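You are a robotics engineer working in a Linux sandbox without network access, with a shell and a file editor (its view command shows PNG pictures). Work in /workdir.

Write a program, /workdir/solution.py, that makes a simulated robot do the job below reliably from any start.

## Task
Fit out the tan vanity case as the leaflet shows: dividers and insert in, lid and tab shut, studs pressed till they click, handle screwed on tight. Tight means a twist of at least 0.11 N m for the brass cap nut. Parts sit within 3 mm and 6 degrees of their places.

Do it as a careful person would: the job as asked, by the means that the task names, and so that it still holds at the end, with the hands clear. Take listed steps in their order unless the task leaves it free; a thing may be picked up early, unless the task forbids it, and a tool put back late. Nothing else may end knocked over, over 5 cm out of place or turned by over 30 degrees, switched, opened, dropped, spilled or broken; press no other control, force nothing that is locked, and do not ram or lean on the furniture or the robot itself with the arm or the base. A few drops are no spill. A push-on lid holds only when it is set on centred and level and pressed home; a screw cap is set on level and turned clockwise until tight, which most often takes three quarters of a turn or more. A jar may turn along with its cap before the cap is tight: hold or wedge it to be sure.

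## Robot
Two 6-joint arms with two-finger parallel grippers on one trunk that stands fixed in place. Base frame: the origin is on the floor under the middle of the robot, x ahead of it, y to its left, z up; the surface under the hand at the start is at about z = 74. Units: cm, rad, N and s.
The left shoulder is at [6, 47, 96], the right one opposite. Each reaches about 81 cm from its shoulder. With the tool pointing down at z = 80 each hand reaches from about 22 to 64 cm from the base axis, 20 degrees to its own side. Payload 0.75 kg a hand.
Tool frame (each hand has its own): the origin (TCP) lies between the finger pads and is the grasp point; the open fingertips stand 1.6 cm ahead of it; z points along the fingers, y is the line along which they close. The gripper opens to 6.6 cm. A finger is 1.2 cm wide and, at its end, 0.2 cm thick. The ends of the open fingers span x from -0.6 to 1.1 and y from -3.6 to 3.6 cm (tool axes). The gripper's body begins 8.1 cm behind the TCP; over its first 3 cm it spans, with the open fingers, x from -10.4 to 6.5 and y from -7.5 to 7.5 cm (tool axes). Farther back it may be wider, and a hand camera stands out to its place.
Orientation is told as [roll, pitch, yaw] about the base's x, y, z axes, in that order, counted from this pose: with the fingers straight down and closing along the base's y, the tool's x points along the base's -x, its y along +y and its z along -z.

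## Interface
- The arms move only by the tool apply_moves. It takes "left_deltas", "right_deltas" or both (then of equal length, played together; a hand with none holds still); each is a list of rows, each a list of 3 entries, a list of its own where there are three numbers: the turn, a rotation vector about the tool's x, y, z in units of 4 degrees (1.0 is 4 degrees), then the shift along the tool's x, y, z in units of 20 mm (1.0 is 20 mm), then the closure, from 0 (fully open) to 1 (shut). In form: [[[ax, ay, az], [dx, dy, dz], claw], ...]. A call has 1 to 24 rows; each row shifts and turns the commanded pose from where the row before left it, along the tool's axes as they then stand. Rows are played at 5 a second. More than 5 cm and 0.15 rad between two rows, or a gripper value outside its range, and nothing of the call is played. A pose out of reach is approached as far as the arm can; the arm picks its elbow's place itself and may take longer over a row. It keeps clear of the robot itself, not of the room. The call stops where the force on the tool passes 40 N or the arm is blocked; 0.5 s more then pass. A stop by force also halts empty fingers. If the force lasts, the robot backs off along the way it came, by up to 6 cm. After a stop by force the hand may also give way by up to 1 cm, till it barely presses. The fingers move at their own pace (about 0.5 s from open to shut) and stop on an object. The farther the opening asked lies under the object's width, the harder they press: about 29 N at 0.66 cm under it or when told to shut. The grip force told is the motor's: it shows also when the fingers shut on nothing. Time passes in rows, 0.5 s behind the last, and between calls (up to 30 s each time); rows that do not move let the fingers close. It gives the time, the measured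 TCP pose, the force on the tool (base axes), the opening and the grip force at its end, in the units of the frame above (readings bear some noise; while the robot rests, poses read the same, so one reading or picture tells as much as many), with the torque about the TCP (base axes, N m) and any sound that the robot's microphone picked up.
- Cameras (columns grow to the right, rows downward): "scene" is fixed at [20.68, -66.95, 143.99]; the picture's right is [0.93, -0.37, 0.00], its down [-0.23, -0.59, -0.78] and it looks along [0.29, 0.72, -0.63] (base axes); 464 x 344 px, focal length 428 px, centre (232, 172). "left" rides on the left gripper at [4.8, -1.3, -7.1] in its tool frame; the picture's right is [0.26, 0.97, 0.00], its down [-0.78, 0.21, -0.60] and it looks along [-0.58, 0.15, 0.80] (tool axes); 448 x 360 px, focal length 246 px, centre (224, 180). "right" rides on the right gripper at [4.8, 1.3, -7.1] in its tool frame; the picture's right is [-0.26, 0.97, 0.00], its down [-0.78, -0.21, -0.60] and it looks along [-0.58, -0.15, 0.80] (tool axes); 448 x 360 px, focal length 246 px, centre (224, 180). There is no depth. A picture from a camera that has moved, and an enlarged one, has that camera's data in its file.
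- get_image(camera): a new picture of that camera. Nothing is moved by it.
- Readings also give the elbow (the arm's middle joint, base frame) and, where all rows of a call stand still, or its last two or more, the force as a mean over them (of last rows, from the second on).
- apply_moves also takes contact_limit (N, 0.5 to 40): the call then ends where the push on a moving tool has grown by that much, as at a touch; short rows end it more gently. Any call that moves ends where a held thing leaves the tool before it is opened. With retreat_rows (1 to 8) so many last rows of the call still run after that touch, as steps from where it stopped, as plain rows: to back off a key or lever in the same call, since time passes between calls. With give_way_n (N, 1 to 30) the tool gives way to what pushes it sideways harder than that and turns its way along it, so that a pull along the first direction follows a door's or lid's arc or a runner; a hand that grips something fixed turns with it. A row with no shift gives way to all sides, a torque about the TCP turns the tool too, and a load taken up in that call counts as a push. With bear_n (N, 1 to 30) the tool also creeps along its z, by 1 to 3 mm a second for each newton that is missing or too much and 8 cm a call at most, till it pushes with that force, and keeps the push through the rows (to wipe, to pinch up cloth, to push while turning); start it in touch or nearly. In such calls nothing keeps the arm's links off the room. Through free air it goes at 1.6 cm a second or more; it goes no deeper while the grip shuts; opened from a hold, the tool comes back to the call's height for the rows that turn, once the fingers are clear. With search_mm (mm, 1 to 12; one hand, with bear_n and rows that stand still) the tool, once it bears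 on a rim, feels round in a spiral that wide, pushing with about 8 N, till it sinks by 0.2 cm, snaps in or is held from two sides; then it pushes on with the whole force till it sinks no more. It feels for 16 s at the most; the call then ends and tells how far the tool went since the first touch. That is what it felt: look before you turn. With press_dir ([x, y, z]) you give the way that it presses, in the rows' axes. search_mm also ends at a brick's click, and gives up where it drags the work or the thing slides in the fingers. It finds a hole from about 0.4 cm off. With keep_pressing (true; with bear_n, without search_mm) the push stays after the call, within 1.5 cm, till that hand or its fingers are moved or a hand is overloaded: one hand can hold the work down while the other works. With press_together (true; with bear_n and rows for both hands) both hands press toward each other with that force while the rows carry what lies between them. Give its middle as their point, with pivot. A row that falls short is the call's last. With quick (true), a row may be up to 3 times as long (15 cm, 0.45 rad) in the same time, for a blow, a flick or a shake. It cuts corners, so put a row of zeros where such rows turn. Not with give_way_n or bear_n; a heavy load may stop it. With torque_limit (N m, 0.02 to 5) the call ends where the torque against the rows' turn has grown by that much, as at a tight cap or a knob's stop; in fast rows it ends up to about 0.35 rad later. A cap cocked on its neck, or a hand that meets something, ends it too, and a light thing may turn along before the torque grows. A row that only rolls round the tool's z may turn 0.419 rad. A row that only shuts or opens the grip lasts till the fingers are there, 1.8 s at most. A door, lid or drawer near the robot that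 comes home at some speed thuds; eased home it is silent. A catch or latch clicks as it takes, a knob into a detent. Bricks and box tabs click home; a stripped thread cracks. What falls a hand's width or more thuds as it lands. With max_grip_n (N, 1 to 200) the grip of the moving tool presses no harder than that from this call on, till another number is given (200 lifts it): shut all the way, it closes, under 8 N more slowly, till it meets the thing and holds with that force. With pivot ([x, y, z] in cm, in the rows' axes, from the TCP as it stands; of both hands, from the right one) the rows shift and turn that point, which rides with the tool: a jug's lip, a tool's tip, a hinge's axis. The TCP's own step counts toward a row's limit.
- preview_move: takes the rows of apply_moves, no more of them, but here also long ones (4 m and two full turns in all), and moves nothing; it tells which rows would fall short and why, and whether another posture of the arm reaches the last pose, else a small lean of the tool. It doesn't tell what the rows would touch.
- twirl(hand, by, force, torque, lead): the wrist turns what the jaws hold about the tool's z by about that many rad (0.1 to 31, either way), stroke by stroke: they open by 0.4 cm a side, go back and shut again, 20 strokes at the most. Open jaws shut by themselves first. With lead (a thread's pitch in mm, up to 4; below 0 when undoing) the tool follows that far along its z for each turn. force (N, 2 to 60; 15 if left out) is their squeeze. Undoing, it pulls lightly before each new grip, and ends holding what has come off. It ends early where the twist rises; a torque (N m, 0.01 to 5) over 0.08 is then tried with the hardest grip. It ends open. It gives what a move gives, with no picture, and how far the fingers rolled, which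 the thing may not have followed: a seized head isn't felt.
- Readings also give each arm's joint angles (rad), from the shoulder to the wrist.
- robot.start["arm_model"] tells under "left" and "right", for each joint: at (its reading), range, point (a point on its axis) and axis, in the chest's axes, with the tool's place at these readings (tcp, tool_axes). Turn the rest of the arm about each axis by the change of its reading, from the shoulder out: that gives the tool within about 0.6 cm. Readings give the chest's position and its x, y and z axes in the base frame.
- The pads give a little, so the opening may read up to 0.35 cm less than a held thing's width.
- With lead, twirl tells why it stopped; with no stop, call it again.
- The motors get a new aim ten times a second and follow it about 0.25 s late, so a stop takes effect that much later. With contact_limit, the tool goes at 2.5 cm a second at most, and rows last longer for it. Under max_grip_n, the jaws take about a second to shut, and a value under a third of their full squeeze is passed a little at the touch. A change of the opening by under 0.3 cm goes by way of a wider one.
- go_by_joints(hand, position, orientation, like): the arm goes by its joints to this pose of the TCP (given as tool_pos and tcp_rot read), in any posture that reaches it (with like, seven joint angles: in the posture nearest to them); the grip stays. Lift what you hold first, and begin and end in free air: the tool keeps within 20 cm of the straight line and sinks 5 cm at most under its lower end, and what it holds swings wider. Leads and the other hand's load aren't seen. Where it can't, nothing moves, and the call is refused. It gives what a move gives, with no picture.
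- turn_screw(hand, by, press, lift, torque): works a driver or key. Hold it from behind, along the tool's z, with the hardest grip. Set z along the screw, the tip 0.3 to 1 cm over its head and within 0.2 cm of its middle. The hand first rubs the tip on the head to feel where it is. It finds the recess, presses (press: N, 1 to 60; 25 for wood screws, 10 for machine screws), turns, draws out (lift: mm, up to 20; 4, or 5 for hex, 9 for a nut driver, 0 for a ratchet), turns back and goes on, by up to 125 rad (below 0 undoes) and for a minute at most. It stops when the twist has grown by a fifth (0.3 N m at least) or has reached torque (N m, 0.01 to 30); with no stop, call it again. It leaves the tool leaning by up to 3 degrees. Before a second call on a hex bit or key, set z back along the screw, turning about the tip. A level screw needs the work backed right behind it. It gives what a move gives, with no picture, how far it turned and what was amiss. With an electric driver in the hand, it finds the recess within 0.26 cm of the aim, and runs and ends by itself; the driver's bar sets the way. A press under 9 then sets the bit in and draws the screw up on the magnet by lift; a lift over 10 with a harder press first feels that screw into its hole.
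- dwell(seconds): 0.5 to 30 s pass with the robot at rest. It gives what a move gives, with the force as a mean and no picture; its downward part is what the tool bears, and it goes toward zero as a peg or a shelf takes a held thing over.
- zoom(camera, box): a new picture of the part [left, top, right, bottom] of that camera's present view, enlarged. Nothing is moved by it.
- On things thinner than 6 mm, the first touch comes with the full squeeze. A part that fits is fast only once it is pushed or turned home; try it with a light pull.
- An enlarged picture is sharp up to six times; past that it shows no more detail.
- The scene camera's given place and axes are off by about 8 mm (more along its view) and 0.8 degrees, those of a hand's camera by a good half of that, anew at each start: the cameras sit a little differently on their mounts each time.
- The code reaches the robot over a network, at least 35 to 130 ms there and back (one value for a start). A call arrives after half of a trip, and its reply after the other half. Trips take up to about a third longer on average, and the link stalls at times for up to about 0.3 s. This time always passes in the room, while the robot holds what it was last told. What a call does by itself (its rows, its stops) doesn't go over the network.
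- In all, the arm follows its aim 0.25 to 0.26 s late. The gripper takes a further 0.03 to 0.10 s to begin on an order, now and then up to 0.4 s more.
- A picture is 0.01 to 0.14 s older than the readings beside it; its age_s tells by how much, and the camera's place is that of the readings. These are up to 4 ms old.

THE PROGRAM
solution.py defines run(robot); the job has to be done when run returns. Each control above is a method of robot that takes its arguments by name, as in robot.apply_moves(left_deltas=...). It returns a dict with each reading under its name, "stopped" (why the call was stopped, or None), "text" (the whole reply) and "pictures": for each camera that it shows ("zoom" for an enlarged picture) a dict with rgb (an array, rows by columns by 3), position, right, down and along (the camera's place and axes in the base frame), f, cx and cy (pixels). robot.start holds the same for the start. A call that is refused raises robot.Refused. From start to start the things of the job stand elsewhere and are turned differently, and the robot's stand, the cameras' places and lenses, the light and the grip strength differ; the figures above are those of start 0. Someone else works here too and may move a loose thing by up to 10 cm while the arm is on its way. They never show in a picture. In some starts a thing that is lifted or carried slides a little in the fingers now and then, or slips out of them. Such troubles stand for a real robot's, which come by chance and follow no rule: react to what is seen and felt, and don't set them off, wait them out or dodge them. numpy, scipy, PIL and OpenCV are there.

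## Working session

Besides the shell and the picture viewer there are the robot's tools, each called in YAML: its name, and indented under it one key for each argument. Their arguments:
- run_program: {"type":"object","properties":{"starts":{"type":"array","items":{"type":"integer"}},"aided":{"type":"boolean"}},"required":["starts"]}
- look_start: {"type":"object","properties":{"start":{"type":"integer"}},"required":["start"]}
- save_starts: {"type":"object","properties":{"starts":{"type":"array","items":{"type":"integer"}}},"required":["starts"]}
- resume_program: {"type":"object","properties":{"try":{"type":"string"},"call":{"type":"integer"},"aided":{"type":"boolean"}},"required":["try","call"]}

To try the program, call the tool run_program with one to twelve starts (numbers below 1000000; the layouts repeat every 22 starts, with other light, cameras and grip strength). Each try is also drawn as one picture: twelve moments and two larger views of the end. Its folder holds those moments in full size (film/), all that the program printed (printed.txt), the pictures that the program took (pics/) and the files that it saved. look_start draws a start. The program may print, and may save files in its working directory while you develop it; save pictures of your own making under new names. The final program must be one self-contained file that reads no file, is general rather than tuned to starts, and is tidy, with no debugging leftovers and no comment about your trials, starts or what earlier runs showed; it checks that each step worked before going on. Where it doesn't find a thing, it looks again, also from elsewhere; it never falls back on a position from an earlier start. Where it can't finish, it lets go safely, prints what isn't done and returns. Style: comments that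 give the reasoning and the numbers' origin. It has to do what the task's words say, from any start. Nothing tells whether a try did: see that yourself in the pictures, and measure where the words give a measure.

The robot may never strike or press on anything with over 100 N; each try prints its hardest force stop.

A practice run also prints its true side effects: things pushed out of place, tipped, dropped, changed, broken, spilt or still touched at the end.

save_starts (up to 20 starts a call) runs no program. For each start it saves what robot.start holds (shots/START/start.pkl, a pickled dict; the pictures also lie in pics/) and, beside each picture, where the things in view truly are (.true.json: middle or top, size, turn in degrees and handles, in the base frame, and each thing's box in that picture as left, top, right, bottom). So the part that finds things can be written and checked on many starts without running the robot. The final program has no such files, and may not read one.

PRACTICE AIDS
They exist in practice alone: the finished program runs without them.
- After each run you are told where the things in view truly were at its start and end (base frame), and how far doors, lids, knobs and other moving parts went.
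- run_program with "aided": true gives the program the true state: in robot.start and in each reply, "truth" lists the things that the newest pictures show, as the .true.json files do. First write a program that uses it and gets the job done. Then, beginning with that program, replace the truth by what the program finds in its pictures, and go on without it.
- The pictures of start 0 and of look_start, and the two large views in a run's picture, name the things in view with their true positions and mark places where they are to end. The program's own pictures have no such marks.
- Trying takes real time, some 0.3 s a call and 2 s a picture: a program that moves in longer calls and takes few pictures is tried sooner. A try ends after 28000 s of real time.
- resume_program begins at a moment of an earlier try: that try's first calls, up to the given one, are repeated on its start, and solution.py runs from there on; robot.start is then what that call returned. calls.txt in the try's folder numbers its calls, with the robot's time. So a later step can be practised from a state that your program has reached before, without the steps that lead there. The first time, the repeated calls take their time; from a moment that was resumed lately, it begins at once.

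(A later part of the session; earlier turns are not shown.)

run_program:
  starts: [12,13,14,15,16,17,18,19,20,21]
  aided: false

```text
start 12: the program ran to its end; ended at 1434 s after 933 calls; force stops 0; side effects: none; picture: runs/033_start12/film.png
truly, at the start (base frame, cm): tan vanity case middle [49.4, 14.7, 77.9], turned 94.0 degrees; long divider middle [50.1, 42.6, 76.8], turned 6.0 degrees; short divider middle [50.6, 38.2, 76.8], turned 6.0 degrees; cream jewellery insert middle [33.1, 11.5, 75.3], turned -84.0 degrees; leather handle middle [32.0, 32.7, 75.5], turned -65.0 degrees; brass handle collar middle [49.0, -7.7, 75.3], turned 51.0 degrees; brass handle collar middle [30.6, -9.4, 74.3], turned -116.0 degrees; brass cap nut middle [62.2, 9.1, 75.0], turned 176.0 degrees; brass cap nut middle [59.3, 1.4, 75.0], turned -101.0 degrees; brass corner stud middle [58.7, 4.7, 74.8], turned -8.0 degrees; brass corner stud middle [37.1, -12.4, 74.8], turned -80.0 degrees; brass corner stud middle [45.5, 27.1, 74.8], turned 44.0 degrees; brass corner stud middle [58.9, 12.0, 74.8], turned 168.0 degrees; closing tab middle [40.2, 14.1, 94.7], turned to 85.0 degrees (shut 0.0, open 100.0); vanity case lid middle [41.9, 14.2, 87.1], turned to 102.0 degrees (shut 0.0, open 102.0); divider stand middle [50.3, 40.4, 75.0], turned -84.0 degrees
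truly, at the end (base frame, cm): tan vanity case middle [49.8, 28.0, 77.9], turned 173.0 degrees; leather handle middle [49.9, 28.0, 85.4], turned -7.0 degrees; brass handle collar middle [43.8, 28.6, 83.6], turned 16.0 degrees; brass handle collar middle [55.7, 27.3, 83.6], turned -90.0 degrees; brass cap nut middle [55.8, 27.3, 85.3], turned -142.0 degrees; brass cap nut middle [43.9, 28.6, 85.3], turned -71.0 degrees; brass corner stud middle [42.9, 32.9, 83.5], turned 17.0 degrees; brass corner stud middle [41.9, 24.7, 83.5], turned -11.0 degrees; brass corner stud middle [57.8, 31.2, 83.5], turned -20.0 degrees; brass corner stud middle [56.8, 23.0, 83.5], turned 162.0 degrees; trough lid middle [32.5, -40.8, 75.2], turned -90.0 degrees; white paint trough middle [33.7, -29.5, 75.5], turned -90.0 degrees; closing tab middle [50.5, 33.7, 80.8], turned to 0.0 degrees (shut 0.0, open 100.0); vanity case lid middle [49.8, 28.0, 82.5], turned to -0.0 degrees (shut 0.0, open 102.0); grey suede eraser middle [29.8, 56.3, 75.5], turned -94.0 degrees; red thumb nut middle [31.0, -56.5, 74.7], turned -90.0 degrees
truly, parts that move: closing tab turns from 0 (shut) to 100 (open) degrees: 85 at the start, 0 to 100 on the way, 0 at the end; vanity case lid turns from 0 (shut) to 102 (open) degrees: 102 at the start, -0 to 102 on the way, -0 at the end

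start 13: the program ran to its end; ended at 1783 s after 1055 calls; force stops 1, the hardest at 40 N; side effects: none; picture: runs/033_start13/film.png
truly, at the start (base frame, cm): tan vanity case middle [42.5, 6.4, 77.9], turned 26.0 degrees; long divider middle [44.0, 36.6, 76.8], turned 15.0 degrees; short divider middle [45.1, 32.4, 76.8], turned 15.0 degrees; cream jewellery insert middle [24.6, 9.5, 75.3], turned 90.0 degrees; leather handle middle [49.2, 20.6, 75.5], turned 163.0 degrees; brass handle collar middle [53.5, -26.7, 74.3], turned -126.0 degrees; brass handle collar middle [26.1, -4.5, 74.3], turned 153.0 degrees; brass cap nut middle [43.7, -28.5, 75.0], turned -7.0 degrees; brass cap nut middle [46.2, -5.7, 75.0], turned 156.0 degrees; brass corner stud middle [59.9, 3.1, 74.8], turned -58.0 degrees; brass corner stud middle [24.7, -11.7, 74.8], turned 47.0 degrees; brass corner stud middle [26.3, -22.0, 74.8], turned 13.0 degrees; brass corner stud middle [33.8, -5.3, 74.8], turned 29.0 degrees; closing tab middle [38.5, 14.7, 94.7], turned to 85.0 degrees (shut 0.0, open 100.0); vanity case lid middle [39.3, 13.1, 87.1], turned to 102.0 degrees (shut 0.0, open 102.0); fittings board middle [40.5, -14.5, 74.5], turned -90.0 degrees
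truly, at the end (base frame, cm): tan vanity case middle [22.9, 4.3, 77.9], turned -90.0 degrees; cream jewellery insert middle [22.8, 4.3, 80.3], turned -90.0 degrees; leather handle middle [49.2, 20.6, 75.5], turned 163.0 degrees; brass handle collar middle [53.5, -26.7, 74.3], turned -126.0 degrees; brass handle collar middle [25.7, -6.0, 74.3], turned 157.0 degrees; brass cap nut middle [46.2, -5.7, 75.0], turned 156.0 degrees; brass corner stud middle [59.9, 3.1, 74.8], turned -58.0 degrees; brass corner stud middle [24.7, -11.7, 74.8], turned 47.0 degrees; brass corner stud middle [26.3, -22.0, 74.8], turned 13.0 degrees; brass corner stud middle [33.8, -5.3, 74.8], turned 29.0 degrees; brown oil bottle middle [30.8, 43.3, 77.3], turned -90.0 degrees; white cleaner bottle middle [30.8, 49.3, 77.7], turned -90.0 degrees; white paint trough middle [28.7, -39.5, 75.5], turned -90.0 degrees; grey suede eraser middle [24.8, 46.3, 75.5], turned -94.0 degrees; roller cheek middle [43.5, -40.5, 76.3], turned -90.0 degrees; trough lid middle [27.5, -50.8, 75.2], turned -90.0 degrees
truly, parts that move: closing tab turns from 0 (shut) to 100 (open) degrees: 85 at the start, -0 to 87.4 on the way, -0 at the end; vanity case lid turns from 0 (shut) to 102 (open) degrees: 102 at the start, 28.5 to 102 on the way, 28.5 at the end

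start 14: the program ran to its end; ended at 1370 s after 837 calls; force stops 0; side effects: none; picture: runs/033_start14/film.png
truly, at the start (base frame, cm): tan vanity case middle [46.1, 10.1, 77.9], turned 8.0 degrees; long divider middle [45.0, 33.2, 76.8], turned -6.0 degrees; short divider middle [44.5, 28.8, 76.8], turned -6.0 degrees; cream jewellery insert middle [26.8, 12.5, 75.3], turned 108.0 degrees; leather handle middle [26.8, 35.3, 75.5], turned 83.0 degrees; brass handle collar middle [44.0, 22.4, 74.3], turned 105.0 degrees; brass handle collar middle [47.9, -1.2, 74.3], turned 47.0 degrees; brass cap nut middle [33.9, -3.5, 75.0], turned 86.0 degrees; brass cap nut middle [59.3, 2.7, 75.0], turned -116.0 degrees; brass corner stud middle [54.0, -8.2, 74.8], turned 62.0 degrees; brass corner stud middle [39.3, -5.2, 74.8], turned -80.0 degrees; brass corner stud middle [29.2, -1.4, 74.8], turned -164.0 degrees; closing tab middle [44.8, 19.2, 94.7], turned to 85.0 degrees (shut 0.0, open 100.0); vanity case lid middle [45.1, 17.5, 87.1], turned to 102.0 degrees (shut 0.0, open 102.0); fittings board middle [38.6, -13.6, 74.5], turned -80.0 degrees; divider stand middle [44.8, 31.0, 75.0], turned -96.0 degrees
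truly, at the end (base frame, cm): tan vanity case middle [44.7, 18.4, 77.9], turned 176.0 degrees; leather handle middle [44.7, 18.5, 85.4], turned -4.0 degrees; brass handle collar middle [50.7, 18.0, 83.6], turned -100.0 degrees; brass handle collar middle [38.7, 18.8, 83.6], turned 19.0 degrees; brass cap nut middle [50.7, 18.1, 85.3], turned 98.0 degrees; brass cap nut middle [38.7, 18.8, 85.3], turned -71.0 degrees; brass corner stud middle [37.4, 23.0, 83.5], turned 179.0 degrees; brass corner stud middle [36.9, 14.8, 83.5], turned 119.0 degrees; brown oil bottle middle [30.8, 48.3, 77.3], turned -90.0 degrees; white paint trough middle [28.7, -34.5, 75.5], turned -90.0 degrees; trough lid middle [27.5, -45.8, 75.2], turned -90.0 degrees; white cleaner bottle middle [30.8, 54.3, 77.7], turned -90.0 degrees; grey suede eraser middle [24.8, 51.3, 75.5], turned -94.0 degrees; roller cheek middle [43.5, -35.5, 76.3], turned -90.0 degrees; roller base middle [41.2, -48.0, 78.0], turned -90.0 degrees; roller cheek middle [43.5, -28.5, 76.3], turned -90.0 degrees
truly, parts that move: closing tab turns from 0 (shut) to 100 (open) degrees: 85 at the start, 0 to 100 on the way, 0 at the end; vanity case lid turns from 0 (shut) to 102 (open) degrees: 102 at the start, -0 to 102 on the way, -0 at the end

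start 15: the program ran to its end; ended at 1032 s after 652 calls; force stops 0; side effects: none; picture: runs/033_start15/film.png
truly, at the start (base frame, cm): tan vanity case middle [41.4, 13.6, 77.9], turned -85.0 degrees; long divider middle [36.0, 41.1, 76.8], turned -16.0 degrees; short divider middle [34.8, 36.9, 76.8], turned -16.0 degrees; cream jewellery insert middle [25.9, 13.2, 75.3], turned -89.0 degrees; leather handle middle [35.8, 27.9, 75.5], turned 15.0 degrees; brass handle collar middle [45.0, 0.6, 75.3], turned -123.0 degrees; brass handle collar middle [49.5, -4.5, 75.3], turned 36.0 degrees; brass cap nut middle [62.5, 7.8, 75.0], turned 23.0 degrees; brass cap nut middle [40.1, 0.6, 76.0], turned 165.0 degrees; brass corner stud middle [40.4, -16.9, 74.8], turned 38.0 degrees; closing tab middle [50.6, 14.3, 94.7], turned to 85.0 degrees (shut 0.0, open 100.0); vanity case lid middle [48.9, 14.2, 87.1], turned to 102.0 degrees (shut 0.0, open 102.0); fittings board middle [40.5, -4.5, 74.5], turned -90.0 degrees; roller cheek middle [43.5, -23.5, 76.3], turned -90.0 degrees; divider stand middle [35.4, 39.0, 75.0], turned -106.0 degrees; white paint trough middle [28.7, -29.5, 75.5], turned -90.0 degrees
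truly, at the end (base frame, cm): tan vanity case middle [40.1, 16.4, 77.9], turned -87.0 degrees; leather handle middle [35.8, 27.9, 75.5], turned 15.0 degrees; brass handle collar middle [39.7, 22.4, 83.6], turned -78.0 degrees; brass handle collar middle [40.4, 10.4, 83.6], turned 8.0 degrees; brass cap nut middle [40.4, 10.4, 85.3], turned -34.0 degrees; brass cap nut middle [39.7, 22.4, 85.3], turned 138.0 degrees; brass corner stud middle [35.6, 23.7, 83.5], turned 115.0 degrees; brass corner stud middle [44.6, 9.2, 83.5], turned 158.0 degrees; brass corner stud middle [36.4, 8.7, 83.5], turned -106.0 degrees; trough lid middle [27.5, -40.8, 75.2], turned -90.0 degrees; divider stand middle [35.3, 38.9, 75.0], turned -106.0 degrees; brown oil bottle middle [30.8, 53.3, 77.3], turned -90.0 degrees; white paint trough middle [28.7, -29.5, 75.5], turned -90.0 degrees; roller base middle [41.2, -43.0, 78.0], turned -90.0 degrees; roller cheek middle [43.5, -30.5, 76.3], turned -90.0 degrees; white cleaner bottle middle [30.8, 59.3, 77.7], turned -90.0 degrees
truly, parts that move: closing tab turns from 0 (shut) to 100 (open) degrees: 85 at the start, 0 to 100 on the way, 0 at the end; vanity case lid turns from 0 (shut) to 102 (open) degrees: 102 at the start, -0 to 102 on the way, -0 at the end

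start 16: the program ran to its end; ended at 1495 s after 957 calls; force stops 0; side effects: none; picture: runs/033_start16/film.png
truly, at the start (base frame, cm): tan vanity case middle [44.7, 2.3, 77.9], turned 56.0 degrees; long divider middle [46.8, 31.2, 76.8], turned -10.0 degrees; short divider middle [46.0, 26.9, 76.8], turned -10.0 degrees; cream jewellery insert middle [27.8, 12.0, 75.3], turned 94.0 degrees; leather handle middle [48.6, 18.5, 75.5], turned 16.0 degrees; brass handle collar middle [57.0, -12.1, 74.3], turned 108.0 degrees; brass handle collar middle [26.6, -23.9, 74.3], turned -1.0 degrees; brass cap nut middle [38.5, -11.4, 75.0], turned 170.0 degrees; brass cap nut middle [48.1, -20.7, 76.0], turned -58.0 degrees; brass corner stud middle [51.6, -32.6, 74.8], turned -20.0 degrees; brass corner stud middle [47.3, -11.7, 74.8], turned 4.0 degrees; closing tab middle [37.1, 7.5, 94.7], turned to 85.0 degrees (shut 0.0, open 100.0); vanity case lid middle [38.5, 6.5, 87.1], turned to 102.0 degrees (shut 0.0, open 102.0); roller cheek middle [43.5, -38.5, 76.3], turned -90.0 degrees; fittings board middle [42.8, -21.8, 74.5], turned -88.0 degrees; roller cheek middle [43.5, -45.5, 76.3], turned -90.0 degrees
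truly, at the end (base frame, cm): tan vanity case middle [43.1, 14.9, 77.9], turned 169.0 degrees; leather handle middle [43.2, 14.9, 85.4], turned -11.0 degrees; brass handle collar middle [37.3, 15.9, 83.6], turned 145.0 degrees; brass handle collar middle [49.0, 13.7, 83.6], turned 45.0 degrees; brass cap nut middle [49.0, 13.8, 85.3], turned -90.0 degrees; brass cap nut middle [37.2, 16.0, 85.3], turned 166.0 degrees; brass corner stud middle [36.5, 20.3, 83.5], turned 91.0 degrees; brass corner stud middle [51.2, 17.6, 83.5], turned -136.0 degrees; brass corner stud middle [49.7, 9.5, 83.5], turned -160.0 degrees; brass corner stud middle [35.0, 12.2, 83.5], turned -71.0 degrees; white cleaner bottle middle [30.8, 44.3, 77.7], turned -90.0 degrees; brown oil bottle middle [30.8, 38.3, 77.3], turned -90.0 degrees; grey suede eraser middle [24.8, 41.3, 75.5], turned -94.0 degrees; white paint trough middle [28.7, -44.5, 75.5], turned -90.0 degrees; horsehair brush middle [27.8, 50.3, 75.5], turned -88.0 degrees; roller cheek middle [43.5, -38.5, 76.3], turned -90.0 degrees
truly, parts that move: closing tab turns from 0 (shut) to 100 (open) degrees: 85 at the start, 0 to 100 on the way, 0 at the end; vanity case lid turns from 0 (shut) to 102 (open) degrees: 102 at the start, -0 to 102 on the way, -0 at the end

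start 17: the program ran to its end; ended at 1216 s after 758 calls; force stops 0; side effects: none; picture: runs/033_start17/film.png
truly, at the start (base frame, cm): tan vanity case middle [51.8, 6.4, 77.9], turned -2.0 degrees; long divider middle [37.5, 35.6, 76.8], turned 16.0 degrees; short divider middle [38.8, 31.3, 76.8], turned 16.0 degrees; cream jewellery insert middle [30.0, 6.7, 75.3], turned 3.0 degrees; leather handle middle [26.7, 23.1, 75.5], turned 171.0 degrees; brass handle collar middle [41.7, -18.8, 75.3], turned 9.0 degrees; brass handle collar middle [64.8, -13.2, 74.3], turned 47.0 degrees; brass cap nut middle [27.3, -1.3, 75.0], turned 12.0 degrees; brass cap nut middle [52.0, -4.1, 75.0], turned -141.0 degrees; brass corner stud middle [45.0, -29.3, 74.8], turned -18.0 degrees; brass corner stud middle [35.5, -6.3, 74.8], turned 3.0 degrees; closing tab middle [52.1, 15.6, 94.7], turned to 85.0 degrees (shut 0.0, open 100.0); vanity case lid middle [52.0, 13.9, 87.1], turned to 102.0 degrees (shut 0.0, open 102.0); roller cheek middle [43.5, -33.5, 76.3], turned -90.0 degrees; divider stand middle [38.2, 33.4, 75.0], turned -74.0 degrees; fittings board middle [41.7, -16.0, 74.5], turned -97.0 degrees
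truly, at the end (base frame, cm): tan vanity case middle [44.0, 17.6, 77.9], turned 108.0 degrees; leather handle middle [44.0, 17.6, 85.4], turned 108.0 degrees; brass handle collar middle [42.1, 23.3, 83.6], turned 9.0 degrees; brass cap nut middle [45.9, 12.0, 85.3], turned 19.0 degrees; brass cap nut middle [42.1, 23.3, 85.3], turned -74.0 degrees; brass corner stud middle [37.7, 23.5, 83.5], turned 92.0 degrees; brass corner stud middle [45.5, 26.1, 83.5], turned -177.0 degrees; brown oil bottle middle [30.8, 43.3, 77.3], turned -90.0 degrees; white cleaner bottle middle [30.8, 49.3, 77.7], turned -90.0 degrees; white paint trough middle [28.7, -39.5, 75.5], turned -90.0 degrees; grey suede eraser middle [24.8, 46.3, 75.5], turned -94.0 degrees; roller cheek middle [43.5, -40.5, 76.3], turned -90.0 degrees; divider stand middle [38.1, 33.5, 75.0], turned -73.0 degrees; roller cheek middle [43.5, -33.5, 76.3], turned -90.0 degrees; trough lid middle [27.5, -50.8, 75.2], turned -90.0 degrees; horsehair brush middle [27.8, 55.3, 75.5], turned -88.0 degrees
truly, parts that move: closing tab turns from 0 (shut) to 100 (open) degrees: 85 at the start, 0 to 100 on the way, 0 at the end; vanity case lid turns from 0 (shut) to 102 (open) degrees: 102 at the start, -0 to 102 on the way, -0 at the end

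start 18: the program ran to its end; ended at 1094 s after 713 calls; force stops 0; side effects: none; picture: runs/033_start18/film.png
truly, at the start (base frame, cm): tan vanity case middle [42.4, 24.9, 77.9], turned -94.0 degrees; long divider middle [32.6, 52.4, 76.8], turned 21.0 degrees; short divider middle [34.1, 48.2, 76.8], turned 21.0 degrees; cream jewellery insert middle [28.4, 25.0, 75.3], turned -90.0 degrees; leather handle middle [50.0, 43.6, 75.5], turned 153.0 degrees; brass handle collar middle [25.6, 38.4, 74.3], turned -55.0 degrees; brass handle collar middle [49.4, -5.8, 74.3], turned -128.0 degrees; brass cap nut middle [27.3, 11.9, 75.0], turned -81.0 degrees; brass cap nut middle [47.1, -4.9, 74.9], turned -4.0 degrees; brass corner stud middle [63.7, 16.2, 74.8], turned -39.0 degrees; brass corner stud middle [27.1, 7.6, 74.8], turned -57.0 degrees; brass corner stud middle [25.6, -2.7, 74.8], turned -66.0 degrees; brass corner stud middle [52.9, 25.5, 74.8], turned 48.0 degrees; closing tab middle [51.6, 24.2, 94.7], turned to 85.0 degrees (shut 0.0, open 100.0); fittings board middle [40.5, 5.5, 74.5], turned -90.0 degrees; vanity case lid middle [49.8, 24.4, 87.1], turned to 102.0 degrees (shut 0.0, open 102.0)
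truly, at the end (base frame, cm): tan vanity case middle [42.8, 24.7, 77.9], turned -95.0 degrees; leather handle middle [42.8, 24.7, 85.4], turned 85.0 degrees; brass handle collar middle [43.4, 30.7, 83.6], turned -89.0 degrees; brass handle collar middle [42.2, 18.7, 83.6], turned -102.0 degrees; brass cap nut middle [43.3, 30.7, 85.3], turned -65.0 degrees; brass cap nut middle [42.3, 18.7, 85.3], turned -38.0 degrees; brass corner stud middle [38.1, 17.6, 83.5], turned -103.0 degrees; brass corner stud middle [39.3, 32.5, 83.5], turned -30.0 degrees; brass corner stud middle [47.5, 31.8, 83.5], turned -41.0 degrees; brass corner stud middle [46.2, 16.9, 83.5], turned 44.0 degrees; closing tab middle [37.1, 25.2, 80.8], turned to 0.0 degrees (shut 0.0, open 100.0); black bearing keeper middle [34.5, -46.8, 75.8], turned -90.0 degrees; vanity case lid middle [42.8, 24.7, 82.5], turned to -0.0 degrees (shut 0.0, open 102.0); red thumb nut middle [26.0, -46.5, 74.7], turned -90.0 degrees; trough lid middle [27.5, -30.8, 75.2], turned -90.0 degrees; black bearing keeper middle [34.5, -53.2, 75.8], turned -90.0 degrees
truly, parts that move: closing tab turns from 0 (shut) to 100 (open) degrees: 85 at the start, 0 to 100 on the way, 0 at the end; vanity case lid turns from 0 (shut) to 102 (open) degrees: 102 at the start, -0 to 102 on the way, -0 at the end

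start 19: the program ran to its end; ended at 1560 s after 1052 calls; force stops 0; side effects: none; picture: runs/033_start19/film.png
truly, at the start (base frame, cm): tan vanity case middle [41.1, 11.3, 77.9], turned -89.0 degrees; long divider middle [42.7, 35.6, 76.8], turned 22.0 degrees; short divider middle [44.4, 31.5, 76.8], turned 22.0 degrees; cream jewellery insert middle [27.2, 17.9, 75.3], turned 98.0 degrees; leather handle middle [42.4, 25.3, 75.5], turned -2.0 degrees; brass handle collar middle [34.5, -1.1, 74.3], turned 94.0 degrees; brass handle collar middle [36.3, -22.8, 74.3], turned 145.0 degrees; brass cap nut middle [47.0, -16.9, 76.0], turned -117.0 degrees; brass cap nut middle [26.1, 2.4, 75.0], turned 138.0 degrees; brass corner stud middle [41.3, -20.9, 74.8], turned 145.0 degrees; brass corner stud middle [41.2, -2.3, 74.8], turned 94.0 degrees; closing tab middle [50.3, 11.4, 94.7], turned to 85.0 degrees (shut 0.0, open 100.0); vanity case lid middle [48.6, 11.3, 87.1], turned to 102.0 degrees (shut 0.0, open 102.0); roller cheek middle [43.5, -28.5, 76.3], turned -90.0 degrees; fittings board middle [43.3, -12.6, 74.5], turned -89.0 degrees; white paint trough middle [28.7, -34.5, 75.5], turned -90.0 degrees
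truly, at the end (base frame, cm): tan vanity case middle [31.9, 13.9, 77.9], turned 180.0 degrees; leather handle middle [31.9, 13.9, 85.4], turned 0.0 degrees; brass handle collar middle [25.9, 13.8, 83.6], turned 27.0 degrees; brass cap nut middle [25.9, 13.9, 85.3], turned -7.0 degrees; brass cap nut middle [37.9, 13.8, 85.3], turned 154.0 degrees; brass corner stud middle [24.4, 18.0, 83.5], turned 176.0 degrees; brass corner stud middle [39.4, 17.9, 83.5], turned 29.0 degrees; brass corner stud middle [27.7, 26.0, 74.8], turned -93.0 degrees; brown oil bottle middle [30.8, 48.3, 77.3], turned -90.0 degrees; white paint trough middle [28.7, -34.5, 75.5], turned -90.0 degrees; trough lid middle [27.5, -45.8, 75.2], turned -90.0 degrees; white cleaner bottle middle [30.8, 54.3, 77.7], turned -90.0 degrees; closing tab middle [31.9, 19.6, 80.8], turned to 0.0 degrees (shut 0.0, open 100.0); roller cheek middle [43.5, -35.5, 76.3], turned -90.0 degrees; roller base middle [41.2, -48.0, 78.0], turned -90.0 degrees; divider stand middle [43.5, 33.5, 75.0], turned -68.0 degrees
truly, parts that move: closing tab turns from 0 (shut) to 100 (open) degrees: 85 at the start, 0 to 100 on the way, 0 at the end; vanity case lid turns from 0 (shut) to 102 (open) degrees: 102 at the start, -0 to 102 on the way, -0 at the end

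start 20: the program ran to its end; ended at 1364 s after 848 calls; force stops 0; side effects: none; picture: runs/033_start20/film.png
truly, at the start (base frame, cm): tan vanity case middle [42.4, 1.1, 77.9], turned -92.0 degrees; long divider middle [38.5, 29.6, 76.8], turned -9.0 degrees; short divider middle [37.8, 25.3, 76.8], turned -9.0 degrees; cream jewellery insert middle [27.4, 9.1, 75.3], turned 102.0 degrees; leather handle middle [53.3, 20.6, 75.5], turned 109.0 degrees; brass handle collar middle [42.8, -24.2, 75.3], turned 104.0 degrees; brass handle collar middle [26.9, -7.9, 74.3], turned 178.0 degrees; brass cap nut middle [31.3, -29.0, 75.0], turned -101.0 degrees; brass corner stud middle [33.6, -9.9, 74.8], turned -27.0 degrees; brass corner stud middle [40.2, -11.9, 74.8], turned -66.0 degrees; brass corner stud middle [39.0, -35.0, 74.8], turned -162.0 degrees; brass corner stud middle [46.4, -11.3, 74.8], turned 155.0 degrees; closing tab middle [51.6, 0.8, 94.7], turned to 85.0 degrees (shut 0.0, open 100.0); vanity case lid middle [49.9, 0.9, 87.1], turned to 102.0 degrees (shut 0.0, open 102.0); divider stand middle [38.2, 27.5, 75.0], turned -99.0 degrees; fittings board middle [44.5, -23.2, 74.5], turned -93.0 degrees
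truly, at the end (base frame, cm): tan vanity case middle [43.3, 16.0, 77.9], turned 177.0 degrees; leather handle middle [43.3, 16.1, 85.4], turned -3.0 degrees; brass handle collar middle [37.2, 16.3, 83.6], turned -160.0 degrees; brass handle collar middle [49.3, 15.6, 83.6], turned -159.0 degrees; brass cap nut middle [49.3, 15.6, 85.3], turned -163.0 degrees; brass cap nut middle [37.3, 16.3, 85.3], turned 36.0 degrees; brass corner stud middle [51.0, 19.6, 83.5], turned -1.0 degrees; brass corner stud middle [50.6, 11.4, 83.5], turned -72.0 degrees; brass corner stud middle [36.1, 20.5, 83.5], turned -105.0 degrees; brass corner stud middle [35.6, 12.3, 83.5], turned -61.0 degrees; white cleaner bottle middle [30.8, 44.3, 77.7], turned -90.0 degrees; brown oil bottle middle [30.8, 38.3, 77.3], turned -90.0 degrees; grey suede eraser middle [24.8, 41.3, 75.5], turned -94.0 degrees; white paint trough middle [28.7, -44.5, 75.5], turned -90.0 degrees; horsehair brush middle [27.8, 50.3, 75.5], turned -88.0 degrees; roller cheek middle [43.5, -38.5, 76.3], turned -90.0 degrees
truly, parts that move: closing tab turns from 0 (shut) to 100 (open) degrees: 85 at the start, 0 to 100 on the way, 0 at the end; vanity case lid turns from 0 (shut) to 102 (open) degrees: 102 at the start, -0 to 102 on the way, -0 at the end

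start 21: the program ran to its end; ended at 1178 s after 817 calls; force stops 0; side effects: none; picture: runs/033_start21/film.png
truly, at the start (base frame, cm): tan vanity case middle [57.2, 23.0, 77.9], turned 88.0 degrees; long divider middle [41.9, 42.9, 76.8], turned 25.0 degrees; short divider middle [43.7, 38.9, 76.8], turned 25.0 degrees; cream jewellery insert middle [42.0, 21.3, 75.3], turned 84.0 degrees; leather handle middle [63.5, 3.6, 75.5], turned -117.0 degrees; brass handle collar middle [44.8, -13.6, 74.3], turned -27.0 degrees; brass handle collar middle [39.0, -12.1, 74.3], turned -13.0 degrees; brass cap nut middle [32.9, 20.1, 75.0], turned -156.0 degrees; brass cap nut middle [26.5, 0.0, 74.9], turned -86.0 degrees; brass corner stud middle [26.3, -13.9, 74.8], turned -15.0 degrees; brass corner stud middle [24.5, -5.1, 74.8], turned 162.0 degrees; closing tab middle [48.0, 23.4, 94.7], turned to 85.0 degrees (shut 0.0, open 100.0); vanity case lid middle [49.7, 23.3, 87.1], turned to 102.0 degrees (shut 0.0, open 102.0); fittings board middle [38.0, -2.1, 74.5], turned -84.0 degrees; roller cheek middle [43.5, -23.5, 76.3], turned -90.0 degrees; divider stand middle [42.8, 40.9, 75.0], turned -65.0 degrees
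truly, at the end (base frame, cm): tan vanity case middle [47.2, 27.6, 77.9], turned -158.0 degrees; leather handle middle [63.5, 3.6, 75.5], turned -117.0 degrees; brass handle collar middle [41.5, 25.3, 83.6], turned -122.0 degrees; brass handle collar middle [52.7, 29.8, 83.6], turned 28.0 degrees; brass cap nut middle [52.7, 29.8, 85.3], turned -106.0 degrees; brass cap nut middle [33.6, 19.9, 75.0], turned -104.0 degrees; brass corner stud middle [38.7, 28.7, 83.5], turned -115.0 degrees; trough lid middle [27.5, -40.8, 75.2], turned -90.0 degrees; brown oil bottle middle [30.8, 53.3, 77.3], turned -90.0 degrees; vanity case lid middle [47.2, 27.6, 82.5], turned to -0.0 degrees (shut 0.0, open 102.0); white paint trough middle [28.7, -29.5, 75.5], turned -90.0 degrees; roller base middle [41.2, -43.0, 78.0], turned -90.0 degrees; divider stand middle [42.8, 40.9, 75.0], turned -66.0 degrees; roller cheek middle [43.5, -30.5, 76.3], turned -90.0 degrees; white cleaner bottle middle [30.8, 59.3, 77.7], turned -90.0 degrees; black bearing keeper middle [34.5, -56.8, 75.8], turned -90.0 degrees
truly, parts that move: closing tab turns from 0 (shut) to 100 (open) degrees: 85 at the start, 0 to 100 on the way, 0 at the end; vanity case lid turns from 0 (shut) to 102 (open) degrees: 102 at the start, -0 to 102 on the way, -0 at the end
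```

```bash
cd /workdir; cat tools/sum; tools/sum 033
```

```text
#!/bin/bash
# tools/sum NNN : setbacks and ends of all tries of a run
for d in $(ls -dv /workdir/runs/$1_*); do echo "-- $(basename $d) $(tail -1 $d/out.txt) pecks $(grep -c ' peck' $d/out.txt) relays $(grep -c ' relay' $d/out.txt)"; awk '/^#/{n=$1} !/^#/||/FAILED|stopped/{print n,$0}' $d/out.txt | sed 's/  */ /g; s/ (the readings.*//' | cut -c1-150; done
-- 033_start12 #933 1434s end cpu 72 pecks 9 relays 7
#788 #788 1243s !! stopped in row 2 (left hand): the torque grew by the amount asked; the commanded pose is now the measured one 
-- 033_start13 #1055 1783s end cpu 179 pecks 0 relays 0
#175 the long divider: the long divider doesn't sit in its place
#229 the long divider: the long divider is not in its place
#325 the long divider: neither hand can take the long divider
#333 the long divider: neither hand can take the long divider
#333 #333 569s FAILED the long divider
#368 the short divider: the short divider caught on the way in
#403 the short divider: the short divider is not in its place
#407 the short divider: no loose short divider was found
#527 the short divider: no loose short divider was found
#569 #569 950s FAILED the short divider
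#607 the insert: the insert is not in its place
#701 the insert: neither hand can take the insert
#723 the insert: neither hand can take the insert
#731 the insert: neither hand can take the insert
#731 #731 1252s FAILED the insert
#747 #747 1288s !! stopped in row 12 (left hand): the held thing left the tool; the commanded pose is now the measured one click
#747 the lid: the left arm was stopped: stopped in row 12 (left hand): the held thing left the tool; the commanded pose is now the measured one
#764 #764 1321s !! stopped in row 15 (left hand): the force on the tool passed its limit at 40 N
#764 looking: the left arm was stopped: stopped in row 15 (left hand): the force on the tool passed its limit at 40 N
#856 the lid: the case was not found again
#955 the lid: the case was not found again
#1054 the lid: the case was not found again
#1054 #1054 1780s FAILED the lid
-- 033_start14 #837 1370s end cpu 77 pecks 9 relays 5
#220 #220 385s !! stopped in row 10 (left hand): the held thing left the tool; the commanded pose is now the measured one 
#220 the insert: the left arm was stopped: stopped in row 10 (left hand): the held thing left the tool; the commanded pose is now the measured one
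#803 #803 1334s !! stopped in row 4 (left hand): the torque grew by the amount asked; the commanded pose is now the measured one 
-- 033_start15 #652 1032s end cpu 70 pecks 9 relays 2
#450 the handle: neither hand can take the handle
#454 the handle: neither hand can take the handle
#458 the handle: neither hand can take the handle
#462 the handle: neither hand can take the handle
#462 #462 743s FAILED the handle
#636 #636 1011s !! stopped in row 10 (left hand): the torque grew by the amount asked; the commanded pose is now the measured one 
-- 033_start16 #957 1495s end cpu 78 pecks 10 relays 9
#938 #938 1472s !! stopped in row 3 (left hand): the torque grew by the amount asked; the commanded pose is now the measured one 
-- 033_start17 #758 1216s end cpu 64 pecks 10 relays 5
#738 #738 1188s !! stopped in row 6 (left hand): the torque grew by the amount asked; the commanded pose is now the measured one 
-- 033_start18 #713 1094s end cpu 63 pecks 9 relays 2
-- 033_start19 #1052 1560s end cpu 93 pecks 33 relays 5
#306 stud 1: the stud is not in its place
#515 stud 4: the stud did not find its place
#572 stud 4: the stud did not find its place
#635 stud 4: the stud did not find its place
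#685 stud 4: the stud did not find its place
#686 #686 976s FAILED stud 4
-- 033_start20 #848 1364s end cpu 82 pecks 9 relays 7
-- 033_start21 #817 1178s end cpu 85 pecks 25 relays 3
#491 the handle: neither hand can take the handle
#495 the handle: neither hand can take the handle
#499 the handle: neither hand can take the handle
#503 the handle: neither hand can take the handle
#503 #503 795s FAILED the handle
#572 #572 906s !! stopped in row 3 (left hand): the torque grew by the amount asked; the commanded pose is now the measured one 
#605 #605 953s !! stopped in row 18 (left hand): the held thing left the tool; the commanded pose is now the measured one 
#605 cap nut 2: the left arm was stopped: stopped in row 18 (left hand): the held thing left the tool; the commanded pose is now the measured one
#687 cap nut 2: the cap nut did not find its place
#742 cap nut 2: the cap nut did not find its place
#805 cap nut 2: the cap nut did not find its place
#806 #806 1157s FAILED cap nut 2
```

```bash
cd /workdir; tools/o 033_start13 0 335 | cut -c1-210
```

```text
#74 101s level [-0.01 0.5 2.99] [-0.01 0.01 0.07 -0.02 -0.01]
#74 101s level [0.05 -1.59 -1.01] [-0.05 -0 0.05 -0.01 -0.05 0.02 0.07 0.02 -0.01 0.03 -0.02 0.02 -0.05]
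#74 101s ===== 1 standing the case within reach cpu 45
#74 101s case move inf 3.00 Ca[38 10 77.85] y-96.0 t0 [-8.7 0.67 5.36]
#78 138s case 0.53 [0 -0.8 0.35 -0.17 -0.22 0.1] Ca[42.19 6.29 77.88] y25.8 t0
#80 143s hover 0.55 [-0.24 0.15 -0.01 -0.03 -0.04 -0.06] Ca[42.18 6.29 77.88] y25.8 t0
#85 148s settle 3 [0.78 -0.44 0.68 -0.53 -0.11 -0.07]
#86 149s grip 0.48
#92 172s down [0.44 -0.23 0.23] [1.1, -0.1, 0.7]
#93 173s down [0.36 -0.22 0.08] [4.5, -2.1, 7.6]
#101 188s case 0.51 [4.83 -2.45 0.19 -0 0.12 0.37] Ca[38.13 10.08 77.9] y-95.9 t0
#101 188s ===== 2 the long divider cpu 49
#105 195s confirm 0.52 Lo[43.57 36.52 76.8] y15.2 t0
#105 195s fetch 1.51 0.00
#107 198s hover 0.42 [0.54 0.21 0.06 0.06 -0.05 0.01] Lo[43.62 36.54 76.81] y15.2 t0
#110 202s settle 1 [0.45 0.22 -0.42 0.04 0.06 0.02]
#111 203s grip 0.30
#115 213s hold [0.18 0.19 0.15 0.2 -0.09 -0.09] [1.49 2.37 0.86] Lo[37.96 10.38 85.16] y-96.1 t4
#115 213s case 0.74 [-0.38 0.04 0.36 -0 -0.04 -0.05] Ca[38.08 10.08 77.94] y-96.0 t0
#117 216s settle 1 [0.43 -0.35 0.03 0.24 -0.24 0]
#121 221s worked -0.05 [-0.41 -1.36 -0.59 -0.19 0.36 0.38] [1.8, 0.4, 3.1]
#122 221s hold [0.24 0.16 0.13 0.15 -0.08 -0.09] [-0 -0.06 -0.05] Lo[37.91 10 82.67] y-95.7 t4
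#124 223s worked 0.01 [-0.45 -0.86 0.06 -0.16 0.01 -0] [0.3, -1.6, 2.4]
#125 224s settle 1 [-0.02 -0.05 0.02 0.06 -0.17 -0.07]
#127 226s worked 0.36 [0.7 -2.17 3.5 -0.43 -0.16 -0.17] [-1.7, 0.5, 10.6]
#128 226s hold [0.26 0.2 0.17 0.13 -0.09 -0.1] [-0.18 -0.13 0.16] Lo[37.98 9.9 80.38] y-96.1 t4
#135 237s case 0.60 [1.48 -3.19 0.21 -0.06 -0.15 0.68] Ca[38.22 9.77 77.96] y-95.3 t0
#135 237s sits [0.27 0.3 0.29 0.29 0.43 0.44] [0.23 -2.47 38.84] 5.53 Lo[37.98 9.76 80.64] y-96.5 t6
#135 237s way 3 0.03
#141 250s settle 3 [0.65 -0.32 -0.15 -0.39 -0.11 0.13]
#143 253s pushed [0.05 0.14 -0.07]
#149 263s case 0.61 [-0.04 0.52 -0.15 -0.03 -0.09 -0.08] Ca[38.22 9.82 77.95] y-95.4 t0
#149 263s sits [0.03 0.01 0.01 0.04 0.39 0.39] [-0.13 -2.9 38.46] 5.00 Lo[37.94 9.86 80.59] y-96.6 t5
#149 263s way 3 0.03
#154 274s settle 2 [0.7 0.08 0.18 0.17 0.01 0.05]
#156 276s pushed [0.07 0.3 -0.05]
#162 287s case 0.62 [-0.16 0.02 0.08 -0.05 -0.08 -0.05] Ca[38.21 9.82 77.95] y-95.4 t0
#162 287s sits [0.03 0.01 0.01 0.05 0.4 0.4] [-0.12 -2.42 38.11] 4.26 Lo[37.97 9.85 80.56] y-96.7 t4
#162 287s way 3 0.03
#167 298s settle 2 [-0.2 0.35 0.86 -0.24 0.08 0.09]
#169 300s pushed [0.05 0.13 -0.05]
#175 310s case 0.62 [-0.26 0.39 0.11 -0.06 -0.08 -0.03] Ca[38.18 9.86 77.96] y-95.5 t0
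#175 310s sits [0.03 0.01 0.01 0.05 0.4 0.4] [-0.1 -2.22 38.02] 4.12 Lo[37.96 9.89 80.57] y-96.7 t4
the long divider: the long divider doesn't sit in its place
#179 317s case 0.50 [-0.37 -0.16 -0.62 0.05 0.15 0.13] Ca[38.16 9.84 77.9] y-95.3 t0
#184 328s confirm 0.40 Lo[37.98 9.87 80.56] y-96.7 t4
#184 328s fetch 3.77 0.00
#186 332s hover 0.32 [-0.59 0.37 -0.04 -0.11 0.02 0.04] Lo[37.92 9.91 80.55] y-96.6 t4
#192 338s settle 4 [-0.12 -0.3 -0.22 -0.42 -0.43 -0.18]
#193 339s grip 0.30
#196 343s hold [0.23 0.2 0.16 0.26 -0.08 -0.1] [1.2 2.1 1.65] Lo[37.94 10.02 85.45] y-95.1 t4
#196 343s case 0.72 [-1.24 1.21 0.3 0.01 -0.04 -0.47] Ca[38.02 9.96 77.93] y-95.8 t0
#200 347s settle 3 [0.11 -0.65 1.11 -0 0.04 0.1]
#204 352s worked 0.04 [0.8 -1.04 0.34 -0.42 -0.21 0.26] [-0.2, 1.8, 4.4]
#205 352s hold [0.16 0.14 0.15 0.11 0.04 -0.1] [0 0 0] Lo[37.93 9.9 82.76] y-95.6 t4
#207 354s worked 0.06 [0.27 -0.05 0.66 0.19 -0.01 0.5] [0.8, -0.2, 5.8]
#207 354s settle 0 [0.37 -0.18 0.62 0.19 -0.01 0.5]
#209 357s worked 0.29 [1.57 0.06 2.85 -0.09 -0.1 -0.2] [1.3, 4.1, 12.3]
#210 357s hold [0.03 -0 0.13 0.04 0.13 -0.08] [0 0 0] Lo[38 10.02 80.32] y-96.0 t4
#217 369s case 0.57 [0.32 -1.25 0.24 -0.02 -0.08 0.37] Ca[38.05 9.84 77.96] y-95.4 t0
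#217 369s sits [0.3 0.3 0.31 0.29 0.26 0.24] [0.4 -1.94 1.36] 2.50 Lo[37.86 9.82 76.89] y-97.4 t3
#217 369s way 4 0.05
#221 375s settle 2 [0.15 0.06 0.11 -0.31 -0.27 0.1]
#223 378s pushed [-0.13 -0.23 -0.77]
#229 391s case 0.52 [0.61 0.15 -0.25 -0.1 -0.1 -0.14] Ca[38.11 9.86 77.93] y-95.6 t0
#229 391s sits [0.19 0.21] [0.86 -1.54 0.13] 2.43 Lo[37.95 9.78 76.74] y-96.9 t2
the long divider: the long divider is not in its place
#233 401s case 0.48 [-0.38 -0.54 -0.33 0.03 0.1 0.04] Ca[38.09 9.8 77.9] y-95.5 t0
#246 438s confirm 0.16 Lo[40.55 9.91 80.64] y-87.7 t49
#325 554s confirm 0.38 Lo[39.02 9.69 80.2] y92.0 t154
#325 554s fetch inf False
the long divider: neither hand can take the long divider
#329 561s case 0.62 [0.66 0.05 -0.21 -0.04 -0.02 -0.05] Ca[38.14 9.81 77.88] y-95.6 t0
#333 569s confirm 0.38 Lo[39 9.69 80.23] y91.9 t154
#333 569s fetch inf False
the long divider: neither hand can take the long divider
#333 569s FAILED the long divider
#334 575s ===== 3 the short divider cpu 72
```

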